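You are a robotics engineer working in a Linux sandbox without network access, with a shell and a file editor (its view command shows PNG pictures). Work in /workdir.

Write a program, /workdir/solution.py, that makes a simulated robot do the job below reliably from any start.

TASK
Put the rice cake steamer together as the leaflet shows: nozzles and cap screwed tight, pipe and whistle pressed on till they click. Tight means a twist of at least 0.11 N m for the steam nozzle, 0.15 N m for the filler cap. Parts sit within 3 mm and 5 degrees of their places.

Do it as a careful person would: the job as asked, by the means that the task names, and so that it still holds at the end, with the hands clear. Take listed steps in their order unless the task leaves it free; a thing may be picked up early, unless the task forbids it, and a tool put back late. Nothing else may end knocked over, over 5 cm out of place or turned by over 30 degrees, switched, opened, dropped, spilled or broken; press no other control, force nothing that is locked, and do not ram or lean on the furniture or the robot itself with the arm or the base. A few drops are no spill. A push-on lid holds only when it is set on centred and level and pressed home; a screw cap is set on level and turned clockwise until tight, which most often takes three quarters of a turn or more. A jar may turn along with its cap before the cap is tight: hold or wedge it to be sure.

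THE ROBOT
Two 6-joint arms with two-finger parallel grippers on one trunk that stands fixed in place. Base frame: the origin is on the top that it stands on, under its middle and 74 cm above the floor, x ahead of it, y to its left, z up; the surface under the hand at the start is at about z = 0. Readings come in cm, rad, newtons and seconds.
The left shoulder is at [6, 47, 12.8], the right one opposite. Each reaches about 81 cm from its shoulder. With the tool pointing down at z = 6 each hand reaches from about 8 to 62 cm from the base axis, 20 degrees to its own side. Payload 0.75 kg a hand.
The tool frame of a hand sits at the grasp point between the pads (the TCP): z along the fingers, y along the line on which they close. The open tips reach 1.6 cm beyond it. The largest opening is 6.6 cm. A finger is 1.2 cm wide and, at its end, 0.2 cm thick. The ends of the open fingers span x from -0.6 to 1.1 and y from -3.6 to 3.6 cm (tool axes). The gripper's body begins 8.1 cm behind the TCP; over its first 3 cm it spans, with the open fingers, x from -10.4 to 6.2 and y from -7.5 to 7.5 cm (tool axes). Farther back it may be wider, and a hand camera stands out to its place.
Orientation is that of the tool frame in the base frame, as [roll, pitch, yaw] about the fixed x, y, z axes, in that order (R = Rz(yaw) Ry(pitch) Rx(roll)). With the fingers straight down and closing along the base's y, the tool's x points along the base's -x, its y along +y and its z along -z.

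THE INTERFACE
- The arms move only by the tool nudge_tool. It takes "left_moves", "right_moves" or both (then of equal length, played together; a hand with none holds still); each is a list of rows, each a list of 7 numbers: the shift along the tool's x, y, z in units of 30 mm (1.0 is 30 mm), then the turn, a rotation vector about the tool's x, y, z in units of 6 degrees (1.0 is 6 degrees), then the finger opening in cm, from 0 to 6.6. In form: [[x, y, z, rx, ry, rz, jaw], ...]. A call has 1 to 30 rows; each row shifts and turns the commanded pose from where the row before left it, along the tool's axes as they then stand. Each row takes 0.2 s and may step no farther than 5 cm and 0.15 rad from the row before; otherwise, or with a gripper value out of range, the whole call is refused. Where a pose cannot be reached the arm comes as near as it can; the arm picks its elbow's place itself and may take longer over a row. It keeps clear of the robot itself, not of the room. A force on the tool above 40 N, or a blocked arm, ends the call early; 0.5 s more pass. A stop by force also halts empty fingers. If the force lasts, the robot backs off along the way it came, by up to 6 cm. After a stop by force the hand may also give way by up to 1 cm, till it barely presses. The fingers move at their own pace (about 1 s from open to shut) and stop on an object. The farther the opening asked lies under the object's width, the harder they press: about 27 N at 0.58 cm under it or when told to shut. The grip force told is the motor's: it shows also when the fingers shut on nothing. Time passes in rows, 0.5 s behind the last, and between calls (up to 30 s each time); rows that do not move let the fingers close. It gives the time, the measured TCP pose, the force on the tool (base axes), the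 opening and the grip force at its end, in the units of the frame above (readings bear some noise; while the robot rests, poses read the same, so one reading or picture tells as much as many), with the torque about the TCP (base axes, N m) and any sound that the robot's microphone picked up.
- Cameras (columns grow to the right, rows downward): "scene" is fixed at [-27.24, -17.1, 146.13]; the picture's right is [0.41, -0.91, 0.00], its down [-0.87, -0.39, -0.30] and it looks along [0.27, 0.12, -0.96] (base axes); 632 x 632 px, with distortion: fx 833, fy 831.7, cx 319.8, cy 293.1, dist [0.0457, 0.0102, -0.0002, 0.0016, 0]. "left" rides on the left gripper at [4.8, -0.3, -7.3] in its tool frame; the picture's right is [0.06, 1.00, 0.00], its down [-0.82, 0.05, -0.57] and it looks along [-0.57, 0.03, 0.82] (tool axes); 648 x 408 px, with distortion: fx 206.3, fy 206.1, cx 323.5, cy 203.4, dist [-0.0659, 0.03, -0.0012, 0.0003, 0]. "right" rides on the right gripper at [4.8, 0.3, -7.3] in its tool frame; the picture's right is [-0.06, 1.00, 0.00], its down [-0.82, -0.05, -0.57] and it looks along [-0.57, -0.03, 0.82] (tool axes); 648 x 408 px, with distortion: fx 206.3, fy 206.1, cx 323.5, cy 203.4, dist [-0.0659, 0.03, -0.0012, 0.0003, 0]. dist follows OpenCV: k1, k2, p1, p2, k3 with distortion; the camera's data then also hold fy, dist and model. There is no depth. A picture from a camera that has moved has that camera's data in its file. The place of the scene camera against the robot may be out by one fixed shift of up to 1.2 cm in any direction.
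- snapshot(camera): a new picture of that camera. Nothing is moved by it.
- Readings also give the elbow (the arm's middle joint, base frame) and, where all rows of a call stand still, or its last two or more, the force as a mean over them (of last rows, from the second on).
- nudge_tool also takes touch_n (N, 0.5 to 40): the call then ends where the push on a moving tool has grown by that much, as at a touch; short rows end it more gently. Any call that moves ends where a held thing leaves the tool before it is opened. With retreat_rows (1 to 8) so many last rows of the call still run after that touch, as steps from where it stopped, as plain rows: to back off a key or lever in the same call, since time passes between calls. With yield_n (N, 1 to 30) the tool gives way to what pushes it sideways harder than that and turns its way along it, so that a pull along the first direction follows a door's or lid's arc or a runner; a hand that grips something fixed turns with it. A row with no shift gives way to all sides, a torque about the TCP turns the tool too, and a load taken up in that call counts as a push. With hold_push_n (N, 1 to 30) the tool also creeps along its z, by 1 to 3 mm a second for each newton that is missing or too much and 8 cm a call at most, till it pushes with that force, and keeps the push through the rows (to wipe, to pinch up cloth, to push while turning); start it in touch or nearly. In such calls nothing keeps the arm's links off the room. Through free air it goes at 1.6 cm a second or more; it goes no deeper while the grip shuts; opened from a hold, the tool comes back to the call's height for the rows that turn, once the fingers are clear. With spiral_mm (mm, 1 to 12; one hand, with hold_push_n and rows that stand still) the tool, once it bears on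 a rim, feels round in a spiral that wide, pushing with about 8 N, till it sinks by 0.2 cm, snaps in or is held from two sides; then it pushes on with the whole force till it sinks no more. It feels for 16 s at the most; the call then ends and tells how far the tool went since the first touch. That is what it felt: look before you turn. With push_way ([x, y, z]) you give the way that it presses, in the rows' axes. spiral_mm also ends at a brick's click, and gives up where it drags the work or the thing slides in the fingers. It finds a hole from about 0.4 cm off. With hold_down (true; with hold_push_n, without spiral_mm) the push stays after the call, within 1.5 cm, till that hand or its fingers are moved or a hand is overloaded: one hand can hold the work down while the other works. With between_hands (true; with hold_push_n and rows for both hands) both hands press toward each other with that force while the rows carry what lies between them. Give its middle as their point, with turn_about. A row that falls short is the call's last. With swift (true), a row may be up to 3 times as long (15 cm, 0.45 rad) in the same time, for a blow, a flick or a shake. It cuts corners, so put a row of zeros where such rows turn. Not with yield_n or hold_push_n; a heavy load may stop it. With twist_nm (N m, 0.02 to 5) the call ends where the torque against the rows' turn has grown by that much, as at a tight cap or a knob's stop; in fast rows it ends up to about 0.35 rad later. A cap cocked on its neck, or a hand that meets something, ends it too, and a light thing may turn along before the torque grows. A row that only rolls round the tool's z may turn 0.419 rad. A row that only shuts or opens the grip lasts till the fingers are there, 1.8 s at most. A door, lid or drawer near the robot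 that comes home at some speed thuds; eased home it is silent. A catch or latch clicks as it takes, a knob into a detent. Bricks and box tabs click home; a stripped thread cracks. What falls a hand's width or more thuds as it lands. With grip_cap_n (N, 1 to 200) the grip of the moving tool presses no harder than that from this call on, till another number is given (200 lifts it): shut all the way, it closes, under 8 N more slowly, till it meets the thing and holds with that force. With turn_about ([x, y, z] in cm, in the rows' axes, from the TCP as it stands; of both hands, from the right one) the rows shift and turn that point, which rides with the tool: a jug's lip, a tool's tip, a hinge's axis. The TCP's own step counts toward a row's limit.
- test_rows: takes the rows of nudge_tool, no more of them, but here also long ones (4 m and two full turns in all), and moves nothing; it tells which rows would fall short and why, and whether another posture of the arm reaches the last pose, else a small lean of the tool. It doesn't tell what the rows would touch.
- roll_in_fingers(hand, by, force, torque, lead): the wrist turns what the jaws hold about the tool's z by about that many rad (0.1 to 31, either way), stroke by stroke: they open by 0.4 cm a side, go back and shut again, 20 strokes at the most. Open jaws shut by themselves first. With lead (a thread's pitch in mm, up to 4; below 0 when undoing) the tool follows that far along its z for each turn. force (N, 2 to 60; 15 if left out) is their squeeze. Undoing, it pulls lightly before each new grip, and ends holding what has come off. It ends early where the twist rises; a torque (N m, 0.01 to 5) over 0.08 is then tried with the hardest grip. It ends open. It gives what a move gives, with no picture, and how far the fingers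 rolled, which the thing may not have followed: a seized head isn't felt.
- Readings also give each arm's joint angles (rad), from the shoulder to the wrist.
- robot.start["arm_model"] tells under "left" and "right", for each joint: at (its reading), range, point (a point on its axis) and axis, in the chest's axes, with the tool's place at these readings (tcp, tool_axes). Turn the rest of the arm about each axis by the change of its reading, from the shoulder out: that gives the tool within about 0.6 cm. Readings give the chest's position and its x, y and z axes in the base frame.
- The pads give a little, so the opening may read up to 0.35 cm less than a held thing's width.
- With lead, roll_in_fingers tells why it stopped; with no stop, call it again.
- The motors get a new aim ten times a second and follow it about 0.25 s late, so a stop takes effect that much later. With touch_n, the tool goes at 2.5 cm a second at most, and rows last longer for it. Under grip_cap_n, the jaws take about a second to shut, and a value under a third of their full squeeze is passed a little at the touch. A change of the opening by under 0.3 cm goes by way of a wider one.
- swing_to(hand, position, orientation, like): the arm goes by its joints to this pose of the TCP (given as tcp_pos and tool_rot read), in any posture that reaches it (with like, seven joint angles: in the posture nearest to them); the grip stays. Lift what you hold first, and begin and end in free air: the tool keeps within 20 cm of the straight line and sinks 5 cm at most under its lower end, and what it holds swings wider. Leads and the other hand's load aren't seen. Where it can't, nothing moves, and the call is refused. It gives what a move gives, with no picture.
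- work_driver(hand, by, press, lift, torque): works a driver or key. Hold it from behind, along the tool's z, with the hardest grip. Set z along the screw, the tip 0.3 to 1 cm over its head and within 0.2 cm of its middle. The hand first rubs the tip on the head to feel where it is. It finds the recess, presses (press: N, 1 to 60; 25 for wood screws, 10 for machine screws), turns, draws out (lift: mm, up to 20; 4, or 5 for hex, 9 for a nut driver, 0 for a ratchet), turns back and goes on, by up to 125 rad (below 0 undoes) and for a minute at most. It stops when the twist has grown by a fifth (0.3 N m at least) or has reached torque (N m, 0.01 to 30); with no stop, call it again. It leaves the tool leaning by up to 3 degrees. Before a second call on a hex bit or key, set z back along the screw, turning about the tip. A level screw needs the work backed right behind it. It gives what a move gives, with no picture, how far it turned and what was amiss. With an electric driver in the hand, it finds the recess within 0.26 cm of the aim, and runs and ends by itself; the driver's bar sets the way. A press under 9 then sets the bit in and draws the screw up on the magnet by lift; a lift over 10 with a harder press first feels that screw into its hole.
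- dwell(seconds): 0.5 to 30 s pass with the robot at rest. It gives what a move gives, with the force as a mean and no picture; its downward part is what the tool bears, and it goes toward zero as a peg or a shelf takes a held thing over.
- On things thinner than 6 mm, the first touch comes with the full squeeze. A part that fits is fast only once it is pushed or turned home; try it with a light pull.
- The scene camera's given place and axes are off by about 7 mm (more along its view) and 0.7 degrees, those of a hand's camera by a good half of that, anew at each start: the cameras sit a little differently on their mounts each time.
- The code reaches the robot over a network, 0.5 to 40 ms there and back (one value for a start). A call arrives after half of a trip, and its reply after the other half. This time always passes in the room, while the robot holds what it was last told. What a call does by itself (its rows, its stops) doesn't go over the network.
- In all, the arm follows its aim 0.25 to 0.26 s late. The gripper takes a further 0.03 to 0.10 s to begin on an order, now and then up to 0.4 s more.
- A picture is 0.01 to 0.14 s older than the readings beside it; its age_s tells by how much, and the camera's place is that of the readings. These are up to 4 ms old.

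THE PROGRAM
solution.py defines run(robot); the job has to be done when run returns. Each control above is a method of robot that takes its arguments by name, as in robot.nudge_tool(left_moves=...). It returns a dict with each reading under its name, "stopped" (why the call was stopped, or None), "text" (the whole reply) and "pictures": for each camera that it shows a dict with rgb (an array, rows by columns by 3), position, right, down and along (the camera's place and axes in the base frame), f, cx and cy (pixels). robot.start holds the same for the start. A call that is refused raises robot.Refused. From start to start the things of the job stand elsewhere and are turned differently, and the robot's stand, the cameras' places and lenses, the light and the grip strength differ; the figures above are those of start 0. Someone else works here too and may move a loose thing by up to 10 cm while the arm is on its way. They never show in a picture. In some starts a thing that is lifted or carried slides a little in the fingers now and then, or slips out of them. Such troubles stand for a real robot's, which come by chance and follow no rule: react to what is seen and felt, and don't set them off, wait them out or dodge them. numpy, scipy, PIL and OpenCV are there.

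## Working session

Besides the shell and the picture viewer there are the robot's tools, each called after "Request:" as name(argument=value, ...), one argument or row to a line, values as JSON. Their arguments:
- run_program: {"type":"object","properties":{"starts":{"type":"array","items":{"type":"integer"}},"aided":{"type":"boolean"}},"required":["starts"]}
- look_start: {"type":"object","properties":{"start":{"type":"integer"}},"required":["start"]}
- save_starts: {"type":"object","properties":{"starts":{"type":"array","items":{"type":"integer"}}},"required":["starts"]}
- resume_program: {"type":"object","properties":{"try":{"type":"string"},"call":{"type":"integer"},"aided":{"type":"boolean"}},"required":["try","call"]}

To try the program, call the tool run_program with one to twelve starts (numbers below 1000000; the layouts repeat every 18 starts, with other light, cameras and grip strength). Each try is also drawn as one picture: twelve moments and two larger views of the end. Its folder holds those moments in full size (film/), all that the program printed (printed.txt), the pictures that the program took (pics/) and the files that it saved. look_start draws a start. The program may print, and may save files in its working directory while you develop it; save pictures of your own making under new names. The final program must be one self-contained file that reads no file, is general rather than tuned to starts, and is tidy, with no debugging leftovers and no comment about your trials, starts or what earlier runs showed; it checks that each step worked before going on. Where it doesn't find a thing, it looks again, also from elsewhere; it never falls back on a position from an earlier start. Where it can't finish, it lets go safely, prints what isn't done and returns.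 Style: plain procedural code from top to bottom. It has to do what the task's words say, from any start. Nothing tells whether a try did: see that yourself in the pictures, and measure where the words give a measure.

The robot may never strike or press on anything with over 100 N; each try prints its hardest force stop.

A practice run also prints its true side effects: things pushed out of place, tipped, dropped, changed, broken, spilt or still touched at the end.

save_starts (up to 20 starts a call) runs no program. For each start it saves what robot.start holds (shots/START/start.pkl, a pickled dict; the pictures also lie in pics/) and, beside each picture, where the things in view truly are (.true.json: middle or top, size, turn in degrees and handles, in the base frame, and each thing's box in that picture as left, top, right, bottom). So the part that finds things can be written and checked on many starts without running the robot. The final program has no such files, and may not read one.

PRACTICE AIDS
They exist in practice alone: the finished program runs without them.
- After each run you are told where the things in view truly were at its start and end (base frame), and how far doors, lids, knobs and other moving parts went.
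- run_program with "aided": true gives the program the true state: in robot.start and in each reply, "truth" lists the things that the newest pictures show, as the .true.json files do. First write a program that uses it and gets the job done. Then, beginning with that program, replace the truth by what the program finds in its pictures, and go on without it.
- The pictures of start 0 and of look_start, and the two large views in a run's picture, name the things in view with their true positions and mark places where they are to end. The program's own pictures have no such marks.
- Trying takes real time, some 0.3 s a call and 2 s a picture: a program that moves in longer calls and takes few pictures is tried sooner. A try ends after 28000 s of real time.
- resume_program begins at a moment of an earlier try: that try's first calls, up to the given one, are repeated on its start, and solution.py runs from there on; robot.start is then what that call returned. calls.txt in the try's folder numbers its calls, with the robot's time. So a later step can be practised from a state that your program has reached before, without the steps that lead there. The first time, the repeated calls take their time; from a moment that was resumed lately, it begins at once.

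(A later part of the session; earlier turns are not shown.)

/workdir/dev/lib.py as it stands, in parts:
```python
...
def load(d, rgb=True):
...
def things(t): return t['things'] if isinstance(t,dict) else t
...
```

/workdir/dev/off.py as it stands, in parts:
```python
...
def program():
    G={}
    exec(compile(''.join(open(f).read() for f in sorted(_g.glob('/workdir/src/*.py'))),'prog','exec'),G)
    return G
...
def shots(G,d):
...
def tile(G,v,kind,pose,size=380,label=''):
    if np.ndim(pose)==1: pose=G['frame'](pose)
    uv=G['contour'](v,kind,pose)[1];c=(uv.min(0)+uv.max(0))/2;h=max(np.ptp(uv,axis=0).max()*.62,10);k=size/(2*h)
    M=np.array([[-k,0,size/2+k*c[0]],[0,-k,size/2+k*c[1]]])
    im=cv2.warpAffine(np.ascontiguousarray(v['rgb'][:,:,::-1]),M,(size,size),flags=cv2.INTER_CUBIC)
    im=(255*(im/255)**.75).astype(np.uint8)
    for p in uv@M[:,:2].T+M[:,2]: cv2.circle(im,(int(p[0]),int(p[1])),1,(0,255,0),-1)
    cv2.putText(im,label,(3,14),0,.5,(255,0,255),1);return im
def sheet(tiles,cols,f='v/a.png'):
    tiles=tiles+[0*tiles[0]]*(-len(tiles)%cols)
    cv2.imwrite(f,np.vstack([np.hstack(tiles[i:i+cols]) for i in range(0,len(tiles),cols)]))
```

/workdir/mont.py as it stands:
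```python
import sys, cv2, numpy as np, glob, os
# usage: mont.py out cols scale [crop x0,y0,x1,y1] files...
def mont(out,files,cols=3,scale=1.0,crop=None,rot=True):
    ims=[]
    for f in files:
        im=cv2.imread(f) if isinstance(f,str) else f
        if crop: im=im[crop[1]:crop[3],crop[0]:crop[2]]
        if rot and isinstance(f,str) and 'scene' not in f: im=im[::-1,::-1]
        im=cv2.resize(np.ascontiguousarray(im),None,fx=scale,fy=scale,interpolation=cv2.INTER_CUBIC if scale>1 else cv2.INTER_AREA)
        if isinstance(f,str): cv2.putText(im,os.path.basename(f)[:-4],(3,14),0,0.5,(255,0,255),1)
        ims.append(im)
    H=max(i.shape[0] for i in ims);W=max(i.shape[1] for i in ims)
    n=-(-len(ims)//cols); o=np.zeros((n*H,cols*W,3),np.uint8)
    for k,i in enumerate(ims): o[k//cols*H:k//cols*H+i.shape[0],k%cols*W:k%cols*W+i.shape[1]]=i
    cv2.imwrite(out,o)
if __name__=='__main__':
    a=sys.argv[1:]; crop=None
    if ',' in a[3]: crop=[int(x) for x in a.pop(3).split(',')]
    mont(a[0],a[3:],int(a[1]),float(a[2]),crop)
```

```bash
cd /workdir; cat src/e_steps.py
```

```text
# ---------------------------------------------------------------- looking round

# Poses of the left hand to look from (x, y, z, yaw, lean); the right hand's are their mirror image.
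MAT_VIEWS = [(24, 29, 22, 0, 0), (20, 30, 17, -50, 20), (20, 24, 20, -90, -15), (10, 24, 19, -90, -15),
             (7, 27, 18, -140, 0)]
BOILER_VIEWS = [(17, 4, 22, -90, 0), (16, -2, 19, -80, 0), (19, 0, 19, -45, 0), (17, 5, 19, 0, 0),
                (18, 5, 19, -135, 10), (15, 0, 19, -90, 25)]
WIDER_VIEWS = [(30, 40, 20, 0, 0), (28, 32, 20, -90, -10), (22, 38, 22, 40, 0), (14, 30, 22, -90, -20),
               (12, 16, 22, -90, -20), (25, 16, 24, -70, -20), (26, 4, 26, -80, -10), (12, 6, 26, -90, -10)]


def station(arm, x, y, z, yaw, lean=0):
    return frame([x, y * arm["side"], z], pointing(yaw * arm["side"], lean))


def park(arm):
    pose = station(arm, 24, 36, 26, -30)
    if world["boiler"] is None:
        move(arm, raised(tool_now(arm), 1), pose)
    else:
        travel(arm, pose)


def take_over(arm):
    """Only one hand works at a time; the other waits out of the way."""
    if world["busy"] not in (None, arm["hand"]):
        park(arms[world["busy"]])
    world["busy"] = arm["hand"]


def survey(arm):
    """Calibrates an arm, and finds the boiler and the parts on that arm's side."""
    known = world["boiler"]
    world["busy"] = arm["hand"]
    for extra in (0, 2, 4):
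        views = []
        for place in MAT_VIEWS + BOILER_VIEWS:
            move(arm, raised(station(arm, *place), extra))
            views.append(look(arm))
        parts = solve_survey(arm, views[:len(MAT_VIEWS)], views[len(MAT_VIEWS):], STOCK[arm["hand"]])
        if parts is not None:
            if known is not None and norm((known - world["boiler"])[:2, 3]) < 4:
                arm["base"], world["boiler"] = known @ inv(world["boiler"]), known
                for part in parts:
                    part["foot"] = apply(arm["base"], part["foot"])
            world["parts"] += parts
            trace("survey", [(p["kind"], p["foot"][:2].round(1).tolist()) for p in parts])
            return
    raise Trouble("the boiler was not found")


def tour(arm, places):
    """Pictures from those of the places that the hand can get to, lifted clear of all that stands about."""
    take_over(arm)
    for place in places:
        poses = (raised(station(arm, *place), up) for up in range(0, 13, 2))
        pose = next((pose for pose in poses if room(arm, [pose, raised(pose, -2)], arm["width"]) > 2), None)
        if pose is not None and allowed(arm, [pose]):
            travel(arm, pose)
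            yield look(arm)


def find_boiler(arm):
    for view in tour(arm, BOILER_VIEWS + WIDER_VIEWS):
        match = match_boiler(view, 0.03)
        if match:
            trace("boiler found again", (match[0] - world["boiler"])[:2, 3])
            world["boiler"] = match[0]
            return
    raise Trouble("the boiler was not found")


def track_boiler(view, seat):
    """Corrects the boiler's pose from what shows on it about where it was, mainly from the thing at the seat.
    Returns how many things were seen, whether that one was, and how far the seat has shifted."""
    model, seen, weights = [], [], []
    for fitting in in_sight():
        hit = norm(foot_of(fitting) - view["eye"][:3, 3]) < 28 and locate(view, fitting["kind"], foot_of(fitting), 1)
        if hit and hit[1] > 0.45:
            model.append(complex(*foot_of(fitting)[:2]))
            seen.append(complex(*hit[0][:2]))
            weights.append(10 if norm(fitting["at"][:2] - seat[:2]) < 1 else 1)
    trace("  boiler", ["%s%.2f%+.2fj" % ("*" * (w > 1), (b - a).real, (b - a).imag) for a, b, w in zip(model, seen, weights)])
    if not model:
        return 0, False, np.inf
    model, seen, weights = np.array(model), np.array(seen), np.array(weights)
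    a, b = np.average(model, weights=weights), np.average(seen, weights=weights)
    angle = np.angle(np.vdot(model - a, weights * (seen - b)) + 10)
    origin = b - np.exp(1j * angle) * a
    world["boiler"] = planar(origin.real, origin.imag, angle) @ world["boiler"]
    return len(model), weights.max() > 1, abs(b - a)


def missing(hand):
    """How many parts of each kind from that hand's side are neither on the boiler nor at a known place."""
    known = [thing.get("part", thing["kind"]) for thing in world["parts"] + world["fittings"]]
    return {kind: count - known.count(kind) for kind, count in STOCK[hand].items() if count > known.count(kind)}


def take_stock(hand):
    """Checks the places of the loose parts on one side, and searches ever more widely for those that are gone."""
    views = list(tour(arms[hand], MAT_VIEWS))
    for part in [part for part in world["parts"] if part["kind"] in STOCK[hand]]:
        hits = [hit for hit in (locate(view, part["kind"], part["foot"], 0.6) for view in views) if hit]
        if sum(hit[1] ** 3 for hit in hits) > 0.2:
            part["foot"] = max(hits, key=lambda hit: hit[1])[0]
        else:
            forget(part)
    other = "left" if hand == "right" else "right"
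    for arm, places in ((arms[hand], []), (arms[hand], WIDER_VIEWS), (arms[other], WIDER_VIEWS[4:] + MAT_VIEWS)):
        if missing(hand):
            views += tour(arm, places)
            found = gather(views, missing(hand), lambda kind: [MAT, 0, DECK] + [MAT + 0.8] * (kind == "ring"), 0.5,
                           world["parts"] + world["fittings"])
            trace("stock: missing", missing(hand), "found", [(p["kind"], p["foot"].round(1), round(p["merit"], 2)) for p in found])
            world["parts"] += found


def forget(part):
    world["parts"] = [other for other in world["parts"] if other is not part]


# ---------------------------------------------------------------- picking up

def on_rib(part):
    return part["kind"] == "ring" and MAT + 0.4 < part["foot"][2] < DECK - 1


def grasp_pose(kind, foot, yaw, lean=0, along=0.35):
    """along: where the part's axis crosses the ends of the pads, on the tool's x."""
    tip = GRIPS[kind][1] + (0.9 - along) * np.sin(np.radians(lean))
    if on_rib(dict(kind=kind, foot=foot)):
        tip = -0.1
    return frame(foot + [0, 0, tip], pointing(yaw, lean)) @ frame([-along, 0, -1.55])


def opening_for(kind):
    return 2 * GRIPS[kind][0] + 1.2


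def clearance(kind):
    """How far the fingers must rise from their grip to be clear of the part."""
    return height(kind) - GRIPS[kind][1] + 1.5


def reaches(arm, kind, foot, lean):
    """Whether the hand gets a part to a place at that lean without stretching."""
    way = foot - arm["points"][1]
    pose = grasp_pose(kind, foot + [0, 0, 4], np.degrees(np.arctan2(way[1], way[0])), lean)
    return norm(reach_of(arm, pose)) < 57


def grasp_yaw(arm, part, lean):
    kind, yaws = part["kind"], YAWS
    if on_rib(part):
        places = np.array([p["foot"][:2] for p in world["parts"] if p["kind"] in STOCK["right"]])
        row = np.linalg.eigh(np.cov(places.T))[1][:, 1]
        yaws = yaws[abs(np.cos(np.radians(yaws)) * row[0] + np.sin(np.radians(yaws)) * row[1]) < 0.72]
    elif kind == "ring" and lean:
        return None
    return best_yaw(arm, lambda yaw: [raised(grasp_pose(kind, part["foot"], yaw, lean), up)
                                      for up in (clearance(kind) + 1.5, 0)], opening_for(kind), [part], yaws)


def fetch(kind, seat):
    """Picks up a part of a kind so that the hand can take it to its seat, by way of the spare spot if need be."""
    parts = sorted((part for part in world["parts"] if part["kind"] == kind), key=lambda part: -part["foot"][0])
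    for goal in (seat, SPARE):
        for part, lean, arm in ((p, lean, arm) for p in parts for lean in (0, 15, 25, 35) for arm in arms.values()):
            if reaches(arm, kind, part["foot"], lean) and reaches(arm, kind, apply(world["boiler"], goal), lean):
                yaw = grasp_yaw(arm, part, lean)
                if yaw is not None:
                    pick(arm, part, yaw, lean)
                    part["relayed"] = goal is SPARE
                    return
    raise Trouble("no %s was found within reach" % kind)


def pick(arm, part, yaw, lean):
    kind = part["kind"]
    trace("pick", kind, part["foot"].round(1), arm["hand"], "yaw", yaw, "lean", lean)
    take_over(arm)
    arm["jaw"] = opening_for(kind)
    travel(arm, raised(grasp_pose(kind, part["foot"], yaw, lean), clearance(kind) + 3.5))
    for lift, leeway, precision in ((clearance(kind), 0.7, (0.15, 0.3)), (0, 0.3, (0.08, 0.12))):
        hit = locate(look(arm), kind, part["foot"])
        trace("  seen", hit and ((hit[0] - part["foot"])[:2], np.round(hit[1:], 2)))
        if hit is None or norm(hit[0] - part["foot"]) > leeway:
            raise Trouble("the %s is not where it was" % kind)
        part["foot"] = hit[0]
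        settle(arm, raised(grasp_pose(kind, part["foot"], yaw, lean), lift), *precision)
    set_jaw(arm, 0, GRIPS[kind][2])
    if not grips(arm, kind):
        raise Trouble("the fingers did not close on the %s" % kind)
    part.update(grip=inv(tool_now(arm)) @ frame(part["foot"]), quality=0)
    arm["held"] = part
    go(arm, raised(tool_now(arm), 3), pace=1)
    measure_grip(arm, look(arm))


def grips(arm, kind):
    return abs(arm["width"] + 0.1 - 2 * GRIPS[kind][0]) < 0.3


def measure_grip(arm, view):
    """Measures how the held part sits in the fingers; if it has slid, searches for it along them."""
    part = arm["held"]
    kind, slack = part["kind"], np.array([0.1, 0.1, 0.1, 0.03, 0.03, 0])
    pose, quality, _ = fit(view, kind, view["tool"] @ part["grip"], slack, (6, 3, 1.5, 1.25))
    if quality < max(0.45, 0.85 * part["quality"]):
        pads = frame([0.35, 0, 1])
        for x, z, tilt in ((x, z, t) for x in (-0.4, 0, 0.4) for z in (-0.4, 0, 0.4, 0.8) for t in (-0.25, 0, 0.25)):
            slid = pads @ frame([x, 0, z], turn([0, tilt, 0])) @ inv(pads) @ part["grip"]
            other, better, _ = fit(view, kind, view["tool"] @ slid, slack * [2, 1, 2, 1, 3, 1], (6, 3, 1.5, 1.25))
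            if better > quality + 0.03:
                pose, quality = other, better
    grip = inv(view["tool"]) @ pose
    trace("  grip", grip[:3, 3] - part["grip"][:3, 3], np.degrees(grip[:2, 2] - part["grip"][:2, 2]).round(1), "q %.2f w %.2f" % (quality, arm["width"]))
    if quality < 0.3 or not grips(arm, kind):
        raise Trouble("the %s does not sit in the fingers" % kind)
    part.update(grip=grip, quality=quality)


# ---------------------------------------------------------------- putting on

def holding_pose(part, seat, yaw, up=0):
    """The tool pose that has the held part upright, so far above a place on the boiler."""
    axis = pointing(yaw) @ part["grip"][:3, 2]
    about = np.cross(axis, [0, 0, 1])
    R = turn(about / (norm(about) + 1e-9) * np.arctan2(norm(about), axis[2])) @ pointing(yaw)
    return frame(apply(world["boiler"], seat) + [0, 0, up] - R @ part["grip"][:3, 3], R)


def held_foot(arm):
    return apply(inv(world["boiler"]) @ tool_now(arm), arm["held"]["grip"][:3, 3])


def carry(arm, seat):
    """Brings the held part to just above what it is to go onto. Returns the yaw of the hand."""
    part, below = arm["held"], stack(seat)
    entry = max([seat[2]] + [thing["at"][2] + height(thing["kind"]) for thing in below]) - seat[2]

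    def viewing(yaw):
        aside = max(0, 2.5 - 6 * abs(part["grip"][0, 2]))
        return holding_pose(part, seat, yaw, entry + 3) @ frame([-aside, 0, 0])

    yaws = YAWS
    for _ in range(5):
        yaw = best_yaw(arm, lambda yaw: [holding_pose(part, seat, yaw, entry + 2), viewing(yaw),
                                         holding_pose(part, seat, yaw)], arm["width"] + 1, below, yaws)
        if yaw is None:
            raise Trouble("the hand has no room at the place of the %s" % part["kind"])
        travel(arm, viewing(yaw))
        view = look(arm)
        measure_grip(arm, view)
        blot(view, apply(view["tool"], hand_points(arm, 0)[-16:]), view["free"])
        count, seen, shift = track_boiler(view, seat)
        if count == 0:
            find_boiler(arm)
        elif shift < 0.5 and (seen or count > 2 or not below):
            break
        elif shift < 0.5:
            yaws = yaws[abs(yaws - yaw) > 20]
    else:
        raise Trouble("the place of the %s is not in sight" % part["kind"])
    go(arm, holding_pose(part, seat, yaw, entry + 2), pace=1.5)
    for _ in range(3):
        pose = holding_pose(part, seat, yaw, entry + 0.4)
        settle(arm, pose)
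        measure_grip(arm, look(arm))
        if norm((holding_pose(part, seat, yaw, entry + 0.4) - pose)[:3, 3]) < 0.1:
            break
    return yaw


def lower(arm, seat, yaw):
    """Lowers the held part onto a seat, and presses it home if it is one that clicks."""
    part = arm["held"]
    kind = part["kind"]
    clicks = kind in ("pipe", "whistle") and bool(stack(seat))
    world["heard"] = ""
    if kind == "ring":
        go(arm, holding_pose(part, seat, yaw, 0.2), pace=0.3)
    else:
        go(arm, holding_pose(part, seat, yaw, -0.15), pace=0.3, push=1)
    for push in (4, 8, 12, 16):
        if clicks and not clicked() and held_foot(arm)[2] < seat[2] + 0.5:
            go(arm, holding_pose(part, seat, yaw, -0.3), pace=0.3, push=push)
    measure_grip(arm, look(arm))
    trace("  lowered", held_foot(arm) - seat, world["heard"])
    tilt = norm((tool_now(arm) @ part["grip"])[:2, 2])
    if held_foot(arm)[2] > seat[2] + (0.42 if kind == "ring" else 0.3) or tilt > 0.11 or clicks and not clicked():
        raise Trouble("the %s did not go home" % kind)


def clicked():
    return "snap" in world["heard"] or "click" in world["heard"]


def let_go(arm):
    part = arm["held"]
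    part["foot"] = apply(tool_now(arm), part["grip"][:3, 3])
    set_jaw(arm, opening_for(part["kind"]))
    arm["held"] = None
    go(arm, raised(tool_now(arm), clearance(part["kind"]) + 1), pace=1.2)


def sits(arm, fitting):
    """Whether a picture shows the fitting at its place: from where the hand is, else from elsewhere."""
    def shows(view):
        hit = locate(view, fitting["kind"], foot_of(fitting), 0.5)
        trace("  sits", hit and ((hit[0] - foot_of(fitting))[:2], np.round(hit[1:], 2)))
        return hit and hit[1] > 0.42 and norm(hit[0] - foot_of(fitting)) < 0.4

    x, y, z = foot_of(fitting) * [1, arm["side"], 1]
    places = [(x, y + 2, z + height(fitting["kind"]) + 6, yaw, lean) for yaw, lean in ((-90, 20), (-50, 20), (-120, 10))]
    return shows(look(arm)) or any(shows(view) for view in tour(arm, places))


def put_on(kind, seat):
    """Gets a part of a kind onto a seat, where it becomes a fitting of the boiler."""
    for _ in range(2):
        if not any(arm["held"] for arm in arms.values()):
            fetch(kind, seat)
        arm = arms[world["busy"]]
        part = arm["held"]
        goal = SPARE if part["relayed"] else seat
        lower(arm, goal, carry(arm, goal))
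        let_go(arm)
        if goal is seat:
            fitting = dict(kind="ringed neck" if kind == "ring" else kind, part=kind, at=seat, turned=0)
            forget(part)
            world["fittings"].append(fitting)
            if sits(arm, fitting):
                return fitting
            world["fittings"].pop()
            break
        part["foot"][2] = DECK
    raise Trouble("the %s does not show at its place" % kind)


def draw_back(kind):
    """After a trouble: draws back, with the part only if the fingers really have it."""
    arm = arms[world["busy"]]
    if arm["held"]:
        set_jaw(arm, 0, GRIPS[kind][2])
        if not grips(arm, kind):
            forget(arm["held"])
            arm["held"] = None
    if not arm["held"]:
        set_jaw(arm, min(6.6, max(arm["width"] + 0.6, opening_for(kind))))
    up = next((up for up in (5, 3, 1) if norm(reach_of(arm, raised(tool_now(arm), up))) < 59.5), 0)
    move(arm, raised(tool_now(arm), up), pace=1)


# ---------------------------------------------------------------- screwing

STROKE = 180


def twist(arm, pose, degrees, push=0, step=8, **options):
    """Rolls the wrist clockwise at a pose. Returns the reply and how far the wrist went."""
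    q = posture(arm, pose)
    way = np.sign(posture(arm, raised(pose, -0.5)) - q) * [0, 1, 0, 0, 0, 0] * (push > 0)
    sense, start = arm["axes"][5] @ arm["tool"][:3, 2], arm["q"][5]
    rolls = start + sense * np.radians(np.r_[np.arange(step, degrees, step), degrees, degrees])
    reply = send(arm, [np.r_[(q + lead(arm, q, way, push))[:5], roll] for roll in rolls], **options)
    return reply, np.degrees(arm["q"][5] - start) * sense


def screw(fitting, seat):
    """Turns a part that rests on its thread until it is down on its seat and resists."""
    kind = fitting["kind"]
    depth, torque = THREADS[kind]
    hands = sorted(arms.values(), key=lambda arm: norm(foot_of(fitting) - arm["points"][1]) - 8 * (arm["hand"] == world["busy"]))
    arm = next((arm for arm in hands if reaches(arm, kind, foot_of(fitting), 0)), hands[0])

    def pose_at(yaw):
        return grasp_pose(kind, foot_of(fitting), yaw, along=0)

    take_over(arm)
    yaw = best_yaw(arm, lambda yaw: [raised(pose_at(yaw), 4)] + [pose_at(yaw - d) for d in range(0, STROKE + 1, 30)],
                   opening_for(kind), stack(seat), YAWS)
    if yaw is None:
        raise Trouble("the hand has no room to turn the %s" % kind)
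    arm["jaw"] = opening_for(kind)
    travel(arm, raised(pose_at(yaw), clearance(kind) + 1))
    if not track_boiler(look(arm), seat)[1]:
        raise Trouble("the %s is not on its thread" % kind)
    for _ in range(12):
        settle(arm, pose_at(yaw), 0.08, 0.15)
        set_jaw(arm, 0, 16)
        if not grips(arm, kind):
            raise Trouble("the fingers did not close on the %s" % kind)
        reply, angle = twist(arm, pose_at(yaw), STROKE, push=2 * (fitting["turned"] == 0), twist_nm=0.15)
        fitting["turned"] += angle
        fitting["at"] = seat + [0, 0, depth * max(0, 1 - fitting["turned"] / 1080)]
        slack = np.array([0.2, 0.2, 0.3, 0.02, 0.02, 0])
        pose, quality, _ = fit(look(arm), kind, frame(foot_of(fitting)), slack, (6, 3, 1.5, 1.25))
        trace("  stroke %.0f" % fitting["turned"], apply(inv(world["boiler"]), pose[:3, 3]) - seat, "q %.2f" % quality, reply[arm["hand"] + "_ft_torque"][2], world["heard"])
        if quality > 0.45:
            world["boiler"] = frame((pose[:3, 3] - foot_of(fitting)) * [0.7, 0.7, 0]) @ world["boiler"]
        tight = reply["stopped"] and (fitting["turned"] > 1000 or pose[2, 3] < seat[2] + 0.1) and nip(arm, torque)
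        set_jaw(arm, opening_for(kind))
        if tight:
            fitting["at"] = seat
            go(arm, raised(tool_now(arm), clearance(kind) + 1), pace=1.2)
            return
    raise Trouble("the %s does not get tight" % kind)


def nip(arm, torque):
    """Turns on slowly, the grip setting a limit to the twist. Returns whether the part resists enough."""
    for force in (16, 24):
        set_jaw(arm, 0, force)
        reply, _ = twist(arm, tool_now(arm), 22, step=2)
        trace("  nip", force, _, reply[arm["hand"] + "_ft_torque"][2], world["heard"])
        if reply[arm["hand"] + "_ft_torque"][2] > torque + 0.09:
            return True
    return False


# ---------------------------------------------------------------- the job

def do_step(kind, seat):
    fitting = None
    for attempt in range(8):
        try:
            if attempt:
                draw_back(kind)
                if fitting is None and not arms[world["busy"]]["held"]:
                    take_stock("left" if kind in STOCK["left"] else "right")
            fitting = fitting or put_on(kind, seat + [0, 0, THREADS.get(kind, [0])[0]])
            if kind in THREADS:
                screw(fitting, seat)
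            return
        except Trouble as trouble:
            print("Trouble:", trouble)
            trace("TROUBLE", trouble)
    raise Trouble("the %s could not be put on" % kind)


def withdraw(kind):
    """Sets down what the hand still holds, and takes the hand away."""
    arm = arms[world["busy"]]
    try:
        draw_back(kind)
        if arm["held"]:
            lower(arm, SPARE, carry(arm, SPARE))
            let_go(arm)
        park(arm)
    except Trouble as trouble:
        print("The hand could not be withdrawn:", trouble)


def run(robot):
    set_up(robot)
    todo = list(JOB)
    try:
        for arm in arms.values():
            aim_afresh(arm)
            park(arm)
        for hand in ("left", "right"):
            take_over(arms[hand])
            survey(arms[hand])
        for hand in ("right", "left"):
            if missing(hand):
                take_stock(hand)
        while todo:
            kind, place, level = todo[0]
            mark("s%d" % (len(JOB) - len(todo)))
            do_step(kind, np.r_[place, DECK + level])
            todo.pop(0)
        park(arms[world["busy"]])
    except Trouble as trouble:
        print("Stopped: %s. Not done: %s." % (trouble, ", ".join(kind for kind, _, _ in todo) or "nothing"))
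        trace("GAVE UP", trouble)
        withdraw((todo or JOB)[0][0])
```

```bash
cd /workdir; cat build.py sum.py tr.sh tt.py dev/wrap.py dev/off.py; ls dev runs | head -100
```

```text
# usage: build.py [experiment.py|-] [run_dir state]
import sys,glob,base64,pickle
a=sys.argv[1:]
s=''.join(open(f).read() for f in sorted(glob.glob('/workdir/src/*.py')))
if a and a[0]!='-': s+='\n\n'+open(a[0]).read()
st=None
if len(a)>2:
    b=open(f'/workdir/runs/{a[1]}/state_{a[2]}.pkl','rb').read();st=base64.b64encode(b).decode();print('resume at call',pickle.loads(b)[0])
s+='\n_STATE = %r\n'%st+open('/workdir/dev/wrap.py').read()
compile(s,'s','exec');open('/workdir/solution.py','w').write(s)
# summary of the last batch: troubles and outliers only
import sys,glob,os,re
runs=sorted(os.listdir('runs'));b=sys.argv[1] if len(sys.argv)>1 else runs[-1][:3]
for d in [r for r in runs if r.startswith(b)]:
    L=open(f'runs/{d}/trace.txt').read().split('\n');step='-';out=[]
    for l in L:
        m=re.search(r'mark (\w+)',l)
        if m: step=m.group(1)
        if re.search('TROUBLE|GAVE|CRASH|END|stock|found again|unsettled|Error',l) or 'STOPPED' in l and 'torque grew' not in l: out.append(step+' '+l.strip()[:130])
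    print(d,'|',' '.join(l.split()[-1] if l.split()[-1][0].isdigit() else l.split()[-2] for l in L if ' nip ' in l));print('\n'.join('    '+o for o in out[:int(sys.argv[2]) if len(sys.argv)>2 else 10]))
#!/bin/bash
# usage: tr.sh n_pics cam [crop] : shows last run's trace and montage
cd /workdir; d=runs/$(ls runs | tail -1); cat $d/trace.txt | cut -c1-260; tail -3 $d/printed.txt
python3 mont.py v/m.png ${4:-3} ${5:-1.6} ${3:-170,20,480,280} $(ls $d/pics/*.png | grep -E "$2" | sort -t/ -k4 -n | tail -$1)
from dev.lib import *
log,sh=load(sorted(os.listdir('runs'))[-1],False)
for e in log:
    if e['call']=='snapshot': print(e['n'],[(t['centre'],t['yaw'],t['tilt']) for t in things(e['r']['truth']) if sys.argv[1] in t['name'] and t['centre'][2]>8],end='; ')


# ---- development wrapper ----
import pickle as _pk, time as _tm, base64 as _b64
np.set_printoptions(precision=2, suppress=True, linewidth=200)
_out = open('trace.txt', 'w')
def trace(*a):
    print('%4d' % _W.count, *a, file=_out, flush=True)
def mark(name):
    _pk.dump((_W.count, arms, {k: v for k, v in world.items() if k != 'robot'}), open('state_%s.pkl' % name, 'wb'))
    trace('== mark', name)
class _Log:
    def __init__(s, robot):
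        s._r = robot; s.start = robot.start; s.Refused = robot.Refused; s.log = []; s.count = 0
        s._add('start', {}, robot.start)
    def _add(s, name, kw, r):
        d = {k: v for k, v in r.items() if k != 'pictures'}
        d['pictures'] = {c: {k: v for k, v in p.items() if k != 'rgb'} for c, p in (r.get('pictures') or {}).items()}
        st = _pk.dumps((arms, {k: v for k, v in world.items() if k != 'robot'})) if name == 'snapshot' else None
        s.log.append(dict(call=name, kw=kw, r=d, note={}, n=s.count, state=st, aim={h: (a['aim'].copy()) for h, a in arms.items() if 'aim' in a}))
    def __getattr__(s, name):
        def f(**kw):
            s.count += 1
            r = getattr(s._r, name)(**kw)
            s._add(name, kw, r)
            return r
        return f
_run = globals().get('experiment') or run
def run(robot):
    global _W
    _W = _Log(robot)
    if _STATE:
        _W.count, a, w = _pk.loads(_b64.b64decode(_STATE)); arms.update(a); world.update(w, robot=_W)
    t0 = _tm.time()
    try:
        _run(_W)
        trace('END real %.0f cpu %.0f' % (_tm.time() - t0, _tm.process_time()))
    except Exception:
        import traceback
        trace('CRASH', traceback.format_exc()[-700:]); print('CRASH')
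    finally:
        _pk.dump(_W.log, open('log.pkl', 'wb'))
from dev.lib import *
import glob as _g
def program():
    G={}
    exec(compile(''.join(open(f).read() for f in sorted(_g.glob('/workdir/src/*.py'))),'prog','exec'),G)
    return G
def views_of(G,d):
    log,sh=load(d)
    class R: start=log[0]['r']
    G['arms'].clear();G['set_up'](R);V={'left':[],'right':[]}
    for s in sh[3:]:
        if s['cam']=='scene': continue
        a=G['arms'][s['cam']];G['note'](s['r']);v=dict(s['pic'])
        v.update(q=G['inverse'](a,G['camera_pose'](v)@np.linalg.inv(a['mount']),a['q']),width=a['width'],note=s['note'],i=s['i'],truth=s['truth']);V[s['cam']].append(v)
    return log,V
def draw(G,v,items,im=None,k=2):
    if im is None: im=cv2.resize(v['rgb'][:,:,::-1],None,fx=k,fy=k,interpolation=cv2.INTER_CUBIC)
    for kind,T,col in items:
        if np.ndim(T)==1: T=G['frame'](T)
        for p in G['contour'](v,kind,T)[1]: cv2.circle(im,tuple(np.clip((p+.5)*k,-999,9999).astype(int).tolist()),1 if k>3 else 0,col,-1)
    return im
def shots(G,d):
    "yields (n, arm, view) with the program's state restored as it was at each snapshot"
    import pickle
    log,sh=load(d)
    for s in sh:
        e=log[s['i']]
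        if e['call']!='snapshot' or s['cam']=='scene': continue
        a,w=pickle.loads(e['state']);G['arms'].clear();G['arms'].update(a);G['world'].clear();G['world'].update(w)
        arm=a[s['cam']];v=dict(s['pic'])
        v.update(q=G['inverse'](arm,G['camera_pose'](v)@np.linalg.inv(arm['mount']),arm['q']),width=arm['width'],truth=s['truth'],file=s.get('file'))
        yield e['n'],arm,G['develop'](arm,v)
def shot(G,d,n):
    for k,arm,v in shots(G,d):
        if k==n: return arm,v
def tile(G,v,kind,pose,size=380,label=''):
    if np.ndim(pose)==1: pose=G['frame'](pose)
    uv=G['contour'](v,kind,pose)[1];c=(uv.min(0)+uv.max(0))/2;h=max(np.ptp(uv,axis=0).max()*.62,10);k=size/(2*h)
    M=np.array([[-k,0,size/2+k*c[0]],[0,-k,size/2+k*c[1]]])
    im=cv2.warpAffine(np.ascontiguousarray(v['rgb'][:,:,::-1]),M,(size,size),flags=cv2.INTER_CUBIC)
    im=(255*(im/255)**.75).astype(np.uint8)
    for p in uv@M[:,:2].T+M[:,2]: cv2.circle(im,(int(p[0]),int(p[1])),1,(0,255,0),-1)
    cv2.putText(im,label,(3,14),0,.5,(255,0,255),1);return im
def sheet(tiles,cols,f='v/a.png'):
    tiles=tiles+[0*tiles[0]]*(-len(tiles)%cols)
    cv2.imwrite(f,np.vstack([np.hstack(tiles[i:i+cols]) for i in range(0,len(tiles),cols)]))
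dev:
base.py
e1.py
e2.py
e3.py
e4.py
e5.py
kin.py
lib.py
logwrap.py
off.py
vis.py
wrap.py
x.py
x1.py
x2.py
x3.py

runs:
002_start0
003_start0
003_start1
003_start5
004_start0
005_start0
006_start0
006_start10
006_start7
007_start11
007_start13
007_start15
007_start2
007_start3
007_start4
007_start6
007_start8
008_start3
009_start3
010_start3
011_start3
012_start3
013_start3
014_start3
015_start3
016_start3
017_start3
018_start3
019_start3
020_start3
021_start3
022_start3
023_start0
023_start3
024_start0
024_start1
024_start2
024_start3
024_start4
024_start5
```

View /workdir/start0/pics/000_scene.png

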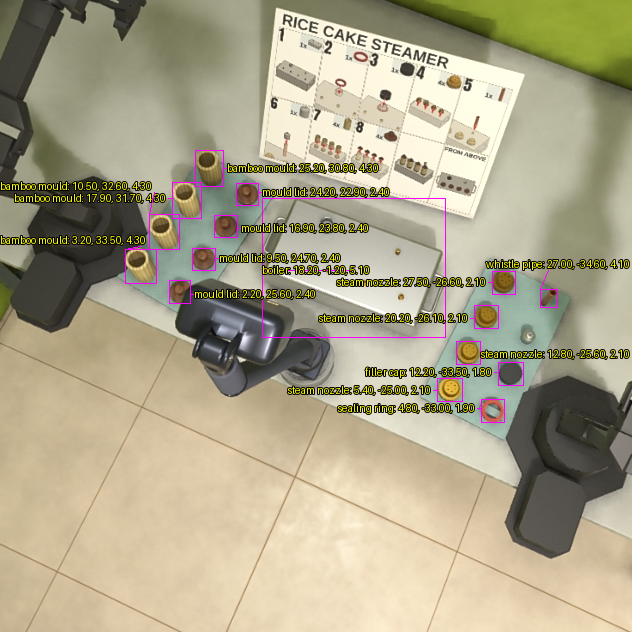

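```bash
cd /workdir; cat dev/lib.py; for s in 0 1 2 3 4 5; do echo "== $s"; awk '/mark s0/{f=1} /mark s1/{f=0} f' runs/024_start$s/trace.txt | cut -c1-170 | head -24; done
```

```text
import numpy as np, cv2, pickle, glob, json, os, sys
from scipy.spatial.transform import Rotation as Rot
np.set_printoptions(precision=2,suppress=True,linewidth=170)
sys.path.insert(0,'/workdir')
from mont import mont
def load(d, rgb=True):
    d='/workdir/runs/'+d if not d.startswith('/') else d
    log=pickle.load(open(d+'/log.pkl','rb'))
    files={c:sorted(glob.glob(f'{d}/pics/*_{c}.png'),key=lambda f:int(os.path.basename(f).split('_')[0])) for c in('left','right','scene')}
    n={c:0 for c in files}; last=None; shots=[]
    for i,e in enumerate(log):
        if 'clock' in e['r']: last=e['r']
        for c,p in e['r']['pictures'].items():
            p=dict(p); p['file']=files[c][n[c]] if n[c]<len(files[c]) else None; n[c]+=1
            if rgb and p['file']: p['rgb']=cv2.imread(p['file'])[:,:,::-1].copy()
            shots.append(dict(cam=c,pic=p,r=last,i=i,truth=e['r'].get('truth'),note=e['note']))
    return log,shots
def campose(p):
    R=np.array([p['right'],p['down'],p['along']]).T
    u,_,vt=np.linalg.svd(R)
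    return np.array(p['position'],float),u@vt
def proj(p,Xc):
    Xc=np.asarray(Xc,float)
    x=Xc[...,0]/Xc[...,2];y=Xc[...,1]/Xc[...,2];k1,k2,p1,p2,k3=p['dist'];r2=x*x+y*y
    g=1+r2*(k1+r2*(k2+r2*k3))
    return np.stack([p['f']*(x*g+2*p1*x*y+p2*(r2+2*x*x))+p['cx'],p['fy']*(y*g+p1*(r2+2*y*y)+2*p2*x*y)+p['cy']],-1)
def K(p): return np.array([[p['f'],0,p['cx']],[0,p['fy'],p['cy']],[0,0,1]])
def rays(p,uv):
    x=cv2.undistortPointsIter(np.asarray(uv,float).reshape(-1,1,2),K(p),np.array(p['dist'],float),None,None,(3,50,1e-9)).reshape(-1,2)
    return np.c_[x,np.ones(len(x))]
def things(t): return t['things'] if isinstance(t,dict) else t
def fk(m,q,full=False):
    R=np.eye(3);t=np.zeros(3);ax=[];pt=[]
    for j in (0,1,3,4,5,6):
        a=np.array(m['axis'][j],float);a/=np.linalg.norm(a);p=np.array(m['point'][j])
        ax.append(R@a);pt.append(R@p+t+[0,0,12.8])
        Q=Rot.from_rotvec(a*(q[j]-m['at'][j])).as_matrix()
        t=t+R@(p-Q@p);R=R@Q
    u,_,vt=np.linalg.svd(np.array(m['tool_axes']).T)
    o=(R@np.array(m['tcp'])+t+[0,0,12.8],R@u@vt)
    return o+(np.array(ax),np.array(pt)) if full else o
def pose(r,h):
    return np.array(r[h+'_tcp_pos']), Rot.from_euler('xyz',r[h+'_tool_rot']).as_matrix()
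J=[0,1,3,4,5,6]
def ik(m,p,R,q):
    q=np.array(q,float)
    for _ in range(20):
        t,Q,ax,pt=fk(m,q,True)
        e=np.r_[p-t,20*Rot.from_matrix(R@Q.T).as_rotvec()]
        if abs(e).max()<1e-4: break
        A=np.c_[np.cross(ax,t-pt),20*ax].T
        q[J]+=np.linalg.solve(A.T@A+1e-3*np.eye(6),A.T@e)
    return q
== 0
  49 == mark s0
  53 pick ring [  5.7 -32.4   1.6] right yaw -110 lean 15
  55   seen (array([0.01, 0.05]), array([0.82, 1.  , 0.97]))
  57   seen (array([ 0.03, -0.  ]), array([0.78, 1.  , 0.92]))
  61   grip [-0.08  0.1   0.05] [0.3 0. ] q 0.72 w 3.58
  64   grip [-0.    0.    0.04] [ 0.1 -0.2] q 0.67 w 3.58
  64   boiler ['0.01+0.04j', '*-0.01+0.00j']
  69   grip [-0.   -0.01 -0.  ] [-0.1  0.1] q 0.74 w 3.59
  71   grip [-0.22  0.02  0.07] [-16.6  -4.8] q 0.38 w 3.61
  71   lowered [0.02 0.39 0.98] 
  71 TROUBLE the ring did not go home
  74   yaw 80 room 0.9
  76   grip [ 0.16 -0.02  0.04] [-5.1  1.9] q 0.65 w 3.61
  76   boiler ['0.03+0.01j', '*0.03+0.00j']
  79   grip [ 0.05  0.01 -0.08] [-0.3  0.3] q 0.70 w 3.61
  81   grip [ 0.04 -0.01 -0.04] [-0.5  0.1] q 0.50 w 3.61
  81   lowered [0.06 0.08 0.51] 
  81 TROUBLE the ring did not go home
  84   yaw 80 room 1.0
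  86   grip [ 0.02  0.01 -0.05] [ 0.1 -0. ] q 0.74 w 3.61
  86   boiler ['0.02+0.02j', '*0.01+0.01j']
  91   grip [ 0.02  0.   -0.04] [-0.1 -0. ] q 0.72 w 3.61
  93   grip [ 0.01 -0.   -0.02] [-0.1 -0. ] q 0.53 w 3.61
  93   lowered [0.04 0.01 0.57] 
== 1
  65 == mark s0
  66 pick ring [  5.  -29.8   1.6] right yaw -50 lean 15
  69   seen (array([ 0.02, -0.06]), array([0.72, 1.  , 0.87]))
  71   seen None
  71 TROUBLE the ring is not where it was
  89 pick ring [  5.  -29.8   1.6] right yaw -50 lean 15
  91   seen (array([ 0.03, -0.07]), array([0.72, 1.  , 0.88]))
  93   seen None
  93 TROUBLE the ring is not where it was
 111 pick ring [  5.  -29.8   1.6] right yaw -50 lean 15
 113   seen (array([ 0.03, -0.07]), array([0.71, 1.  , 0.86]))
 115   seen None
 115 TROUBLE the ring is not where it was
 133 pick ring [  5.  -29.8   1.6] right yaw -50 lean 15
 135   seen (array([ 0.03, -0.12]), array([0.71, 1.  , 0.86]))
 137   seen None
 137 TROUBLE the ring is not where it was
 155 pick ring [  5.1 -29.8   1.6] right yaw -50 lean 15
 157   seen (array([ 0.01, -0.07]), array([0.7 , 1.  , 0.88]))
 159   seen None
 159 TROUBLE the ring is not where it was
 177 pick ring [  5.1 -29.8   1.6] right yaw -50 lean 15
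 179   seen (array([ 0.01, -0.07]), array([0.71, 1.  , 0.87]))
 181   seen None
== 2
  49 == mark s0
  53 pick ring [  4.  -28.6   1.6] right yaw -130 lean 15
  55   seen (array([-0.  , -0.07]), array([0.72, 1.  , 0.95]))
  57   seen (array([ 0.01, -0.06]), array([0.66, 1.  , 0.89]))
  62   grip [ 0.02 -0.04 -0.13] [ 0.7 -0.4] q 0.76 w 3.64
  63   travel [22.1  9.6 14.8] room 1.3 4 0
  65   grip [ 0.04  0.   -0.02] [-0.2 -0.3] q 0.65 w 3.65
  65   boiler ['-0.04+0.03j', '*-0.04-0.00j']
  69   grip [ 0.01 -0.   -0.03] [-0.5  0.1] q 0.71 w 3.65
  71   grip [-0.01 -0.    0.01] [0.6 0.1] q 0.52 w 3.65
  71   lowered [-0.03  0.06  0.47] 
  71 TROUBLE the ring did not go home
  74   travel [22.1  9.6 14.7] room 1.5 0 0
  76   grip [-0.03  0.    0.05] [-4.1  0.5] q 0.64 w 3.61
  76   boiler ['-0.03+0.03j', '*-0.00+0.02j']
  82   grip [ 0.01 -0.   -0.02] [-0.6  0. ] q 0.70 w 3.61
  84   grip [-0.01 -0.   -0.02] [0.5 0.2] q 0.47 w 3.61
  84   lowered [-0.03  0.05  0.45] 
  84 TROUBLE the ring did not go home
  89   grip [0.01 0.   0.01] [-0.4 -0.2] q 0.68 w 3.61
  89   boiler ['-0.01-0.03j', '*-0.01-0.06j']
  94   grip [ 0.01 -0.   -0.01] [-0.4  0. ] q 0.72 w 3.61
  96   grip [-0.01 -0.   -0.  ] [0.3 0.1] q 0.47 w 3.61
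  96   lowered [0.01 0.1  0.48] 
== 3
  65 == mark s0
  69 pick ring [  5.  -28.4   1.6] right yaw -130 lean 15
  73   seen (array([0.  , 0.03]), array([0.75, 1.  , 0.96]))
  75   seen (array([-0.  , -0.02]), array([0.79, 1.  , 0.92]))
  80   grip [-0.01 -0.05  0.01] [-0.8 -1.4] q 0.73 w 3.64
  83   grip [0.02 0.   0.01] [ 0.3 -0.5] q 0.62 w 3.64
  83   boiler ['-0.04+0.07j', '*-0.01+0.02j']
  87   grip [ 0.01 -0.   -0.02] [-0.2 -0.1] q 0.69 w 3.64
  89   grip [-0.   -0.02 -0.03] [1.1 0.5] q 0.45 w 3.64
  89   lowered [0.06 0.07 0.46] 
  89 TROUBLE the ring did not go home
  94   grip [0.   0.02 0.03] [-0.5 -0.4] q 0.61 w 3.64
  94   boiler ['-0.03+0.02j', '*-0.00+0.01j']
  97   grip [ 0.  0. -0.] [-0.3 -0.1] q 0.66 w 3.64
  99   grip [-0.01 -0.02 -0.02] [0.7 0.7] q 0.44 w 3.64
  99   lowered [0.02 0.07 0.43] 
  99 TROUBLE the ring did not go home
 104   grip [0.01 0.02 0.03] [-0.6 -0.4] q 0.59 w 3.64
 104   boiler ['0.00-0.01j', '*0.01-0.00j']
 108   grip [ 0.01  0.   -0.02] [-0.3 -0.3] q 0.69 w 3.64
 110   grip [-0.01 -0.03 -0.02] [0.9 0.8] q 0.45 w 3.64
 110   lowered [0.01 0.07 0.48] 
 110 TROUBLE the ring did not go home
 115   grip [0.   0.03 0.03] [-0.5 -0.5] q 0.60 w 3.64
== 4
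  65 == mark s0
  66 pick ring [  6.8 -30.8   1.6] right yaw -40 lean 25
  69   seen (array([-0.01,  0.03]), array([0.76, 1.  , 0.87]))
  71   seen None
  71 TROUBLE the ring is not where it was
  89 pick ring [  6.8 -30.8   1.6] right yaw -40 lean 25
  91   seen (array([ 0.01, -0.01]), array([0.75, 1.  , 0.86]))
  93   seen None
  93 TROUBLE the ring is not where it was
 111 pick ring [  6.8 -30.8   1.6] right yaw -40 lean 25
 113   seen (array([-0.  , -0.01]), array([0.76, 1.  , 0.86]))
 115   seen None
 115 TROUBLE the ring is not where it was
 133 pick ring [  6.8 -30.8   1.6] right yaw -40 lean 25
 135   seen (array([ 0.03, -0.03]), array([0.76, 1.  , 0.87]))
 137   seen None
 137 TROUBLE the ring is not where it was
 155 pick ring [  6.8 -30.8   1.6] right yaw -40 lean 25
 157   seen (array([ 0.02, -0.03]), array([0.75, 1.  , 0.87]))
 159   seen None
 159 TROUBLE the ring is not where it was
 177 pick ring [  6.8 -30.9   1.6] right yaw -40 lean 25
 179   seen (array([-0.02,  0.02]), array([0.77, 1.  , 0.87]))
 182   seen None
== 5
  65 == mark s0
  69 pick ring [  6.1 -28.2   1.6] right yaw -130 lean 15
  73   seen (array([-0.01, -0.  ]), array([0.81, 1.  , 0.95]))
  75   seen (array([ 0.03, -0.01]), array([0.82, 1.  , 0.89]))
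  79   grip [-0.08  0.11 -0.04] [-0.8 -1.2] q 0.78 w 3.62
  82   grip [ 0.03  0.   -0.01] [ 0.1 -0.3] q 0.69 w 3.60
  82   boiler ['-0.07+0.05j', '*-0.07-0.01j']
  86   grip [ 0.    0.   -0.01] [-0.2  0. ] q 0.72 w 3.60
  88   grip [-0.01 -0.01 -0.01] [0.7 0.4] q 0.48 w 3.60
  88   lowered [-0.04  0.08  0.4 ] 
  91   sits (array([ 0.04, -0.02]), array([0.63, 1.  , 0.44]))
```

```bash
cd /workdir; cat > t40.py <<'E'
from dev.off import *
G=program()
for d,ns in (('024_start3',(75,80,87,89,99)),('024_start5',(75,79,86,88,91)),('024_start0',(57,61,69,71,81)),('024_start2',(57,62,69,71))):
  for n,arm,v in shots(G,d):
    if n in ns:
        T=v['tool'];tips=np.vstack([G['apply'](T,G['finger'](s,v['width'])[:4]) for s in(-1,1)])
        tr=[t for t in things(v['truth']) if 'ring' in t['name']]
        h=arm['held']
        print(d,n,'tips z',tips[:,2].min().round(2),tips[:,2].max().round(2),'truth',[(t['centre'],t['tilt']) for t in tr],'held',h and (T@h['grip'])[:3,3], h and h['grip'][:3,3])
E
python3 t40.py; python3 - <<'E'
import sys;sys.path.insert(0,'/workdir')
from dev.lib import *
log,sh=load('024_start5',False)
print(things(log[0]['r']['truth'])[:3])
E
```

```text
024_start3 75 tips z 3.22 3.5 truth [([3.7, -28.5, 1.9], 0)] held None None
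024_start3 80 tips z 4.21 4.49 truth [([3.7, -28.6, 4.8], 2)] held [  4.97 -28.56   4.53] [0.29 0.01 1.38]
024_start3 87 tips z 10.14 10.54 truth [([19.9, 9.5, 10.8], 1)] held [20.59  9.85 10.5 ] [ 0.29 -0.04  1.41]
024_start3 89 tips z 8.44 8.87 truth [([19.9, 9.6, 9.1], 0)] held [20.62  9.96  8.83] [ 0.3  -0.04  1.39]
024_start3 99 tips z 8.46 8.87 truth [([19.9, 9.6, 9.1], 0)] held [20.62  9.93  8.84] [ 0.3  -0.04  1.39]
024_start5 75 tips z 3.2 3.49 truth [([3.7, -28.5, 1.9], 0)] held None None
024_start5 79 tips z 4.16 4.46 truth [([3.8, -28.7, 4.7], 2)] held [  6.16 -28.28   4.44] [ 0.28 -0.05  1.44]
024_start5 86 tips z 10.24 10.65 truth [([19.6, 9.6, 10.9], 1)] held [21.1  10.21 10.64] [0.23 0.06 1.39]
024_start5 88 tips z 8.4 8.78 truth [([19.6, 9.6, 9.1], 0)] held [21.07 10.26  8.79] [0.23 0.06 1.38]
024_start5 91 tips z 11.07 11.46 truth [([19.6, 9.6, 8.7], 0)] held None None
024_start0 57 tips z 3.19 3.46 truth [([4.8, -33.0, 1.9], 0)] held None None
024_start0 61 tips z 4.26 4.55 truth [([4.9, -33.0, 4.8], 0)] held [  5.71 -32.29   4.49] [ 0.29 -0.01  1.49]
024_start0 69 tips z 10.27 10.56 truth [([22.0, 5.7, 10.7], 1)] held [21.92  6.56 10.43] [0.21 0.09 1.58]
024_start0 71 tips z 9.25 9.56 truth [([21.9, 5.7, 9.8], 25)] held [21.9   6.71  9.43] [0.21 0.08 1.57]
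024_start0 81 tips z 8.45 9.32 truth [([22.0, 5.6, 9.3], 0)] held [22.04  6.66  8.95] [0.2  0.1  1.61]
024_start2 57 tips z 3.21 3.49 truth [([3.7, -28.5, 1.9], 0)] held None None
024_start2 62 tips z 4.12 4.42 truth [([3.8, -28.6, 4.7], 1)] held [  4.08 -28.91   4.4 ] [0.25 0.06 1.46]
024_start2 69 tips z 10.13 10.45 truth [([21.6, 8.8, 10.9], 1)] held [21.81  8.69 10.55] [0.31 0.02 1.3 ]
024_start2 71 tips z 8.44 8.76 truth [([21.6, 8.8, 9.2], 0)] held [21.82  8.72  8.88] [0.33 0.01 1.27]
[{'name': 'boiler', 'centre': [16.5, 2.5, 5.1], 'size': [32.6, 15.0, 10.2], 'yaw': -82.0, 'tilt': 0, 'foot_top_z': [0.0, 10.2]}, {'name': 'bamboo mould', 'centre': [28.8, 34.4, 4.3], 'size': [4.1, 4.1, 7.0], 'yaw': 92.0, 'tilt': 0, 'foot_top_z': [0.8, 7.8]}, {'name': 'mould lid', 'centre': [29.0, 26.4, 2.4], 'size': [4.2, 4.2, 3.1], 'yaw': 92.0, 'tilt': 0, 'foot_top_z': [0.8, 3.9]}]
```

```bash
cd /workdir; cat > t41.py <<'E'
from dev.off import *
G=program()
tiles=[]
for d,ns in (('024_start1',(69,71)),('024_start4',(69,71)),('024_start3',(73,75)),('024_start5',(73,75))):
  for n,arm,v in shots(G,d):
    if n in ns:
        p=[p for p in G['world']['parts'] if p['kind']=='ring'][0]
        body=G['circle'](1.62,0.5,16)+p['foot'];uv=G['pixels'](v,body)
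        t=G['sample'](v['tint'],uv);c=G['sample'](v['rgb'],uv)
        mat=G['sample'](v['rgb'],G['pixels'](v,G['circle'](2.6,-0.8,16)+p['foot']))
        print(d,n,np.median(t,0),np.median(c,0),'mat',np.median(mat,0),arm['white'],G['tinted'](v,'ring',G['frame'](p['foot']),np.zeros((1,3))))
        tiles.append(tile(G,v,'ring',p['foot'],250,d+str(n)))
sheet(tiles,4)
E
python3 t41.py;  awk '/mark s11/{f=1} f' runs/024_start5/trace.txt | cut -c1-170 | head -8
```

```text
024_start1 69 [0.95 0.17 0.  ] [197.5  73.   58. ] mat [134.  141.  136.5] [0.99 1.   0.96] [0.87]
024_start1 71 [0.93 0.61 0.  ] [81.5 29.5 12.5] mat [83.  70.  56.5] [0.99 1.   0.96] [0.23]
024_start4 69 [1.   0.24 0.  ] [174.5  57.5  41. ] mat [111.5 117.5 103.5] [1.03 1.   0.91] [0.88]
024_start4 71 [0.99 0.59 0.  ] [79.  24.5  9.5] mat [89. 71. 59.] [1.03 1.   0.91] [0.26]
024_start3 73 [0.87 0.13 0.  ] [164.5  61.5  49. ] mat [108.5 110.5  99. ] [1.05 1.   0.9 ] [0.97]
024_start3 75 [0.84 0.1  0.  ] [188.5  75.   60.5] mat [127.5  91.5  77. ] [1.05 1.   0.9 ] [0.9]
024_start5 73 [0.85 0.13 0.  ] [194.  74.  57.] mat [134.5 132.  115. ] [1.06 1.   0.87] [0.95]
024_start5 75 [0.85 0.11 0.  ] [187.   72.5  56. ] mat [130.   79.   64.5] [1.06 1.   0.87] [0.9]
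 664 == mark s11
 830 TROUBLE no mould was found within reach
1013 TROUBLE no mould was found within reach
1196 TROUBLE no mould was found within reach
1379 TROUBLE no mould was found within reach
1562 TROUBLE no mould was found within reach
1745 TROUBLE no mould was found within reach
1928 TROUBLE no mould was found within reach
```

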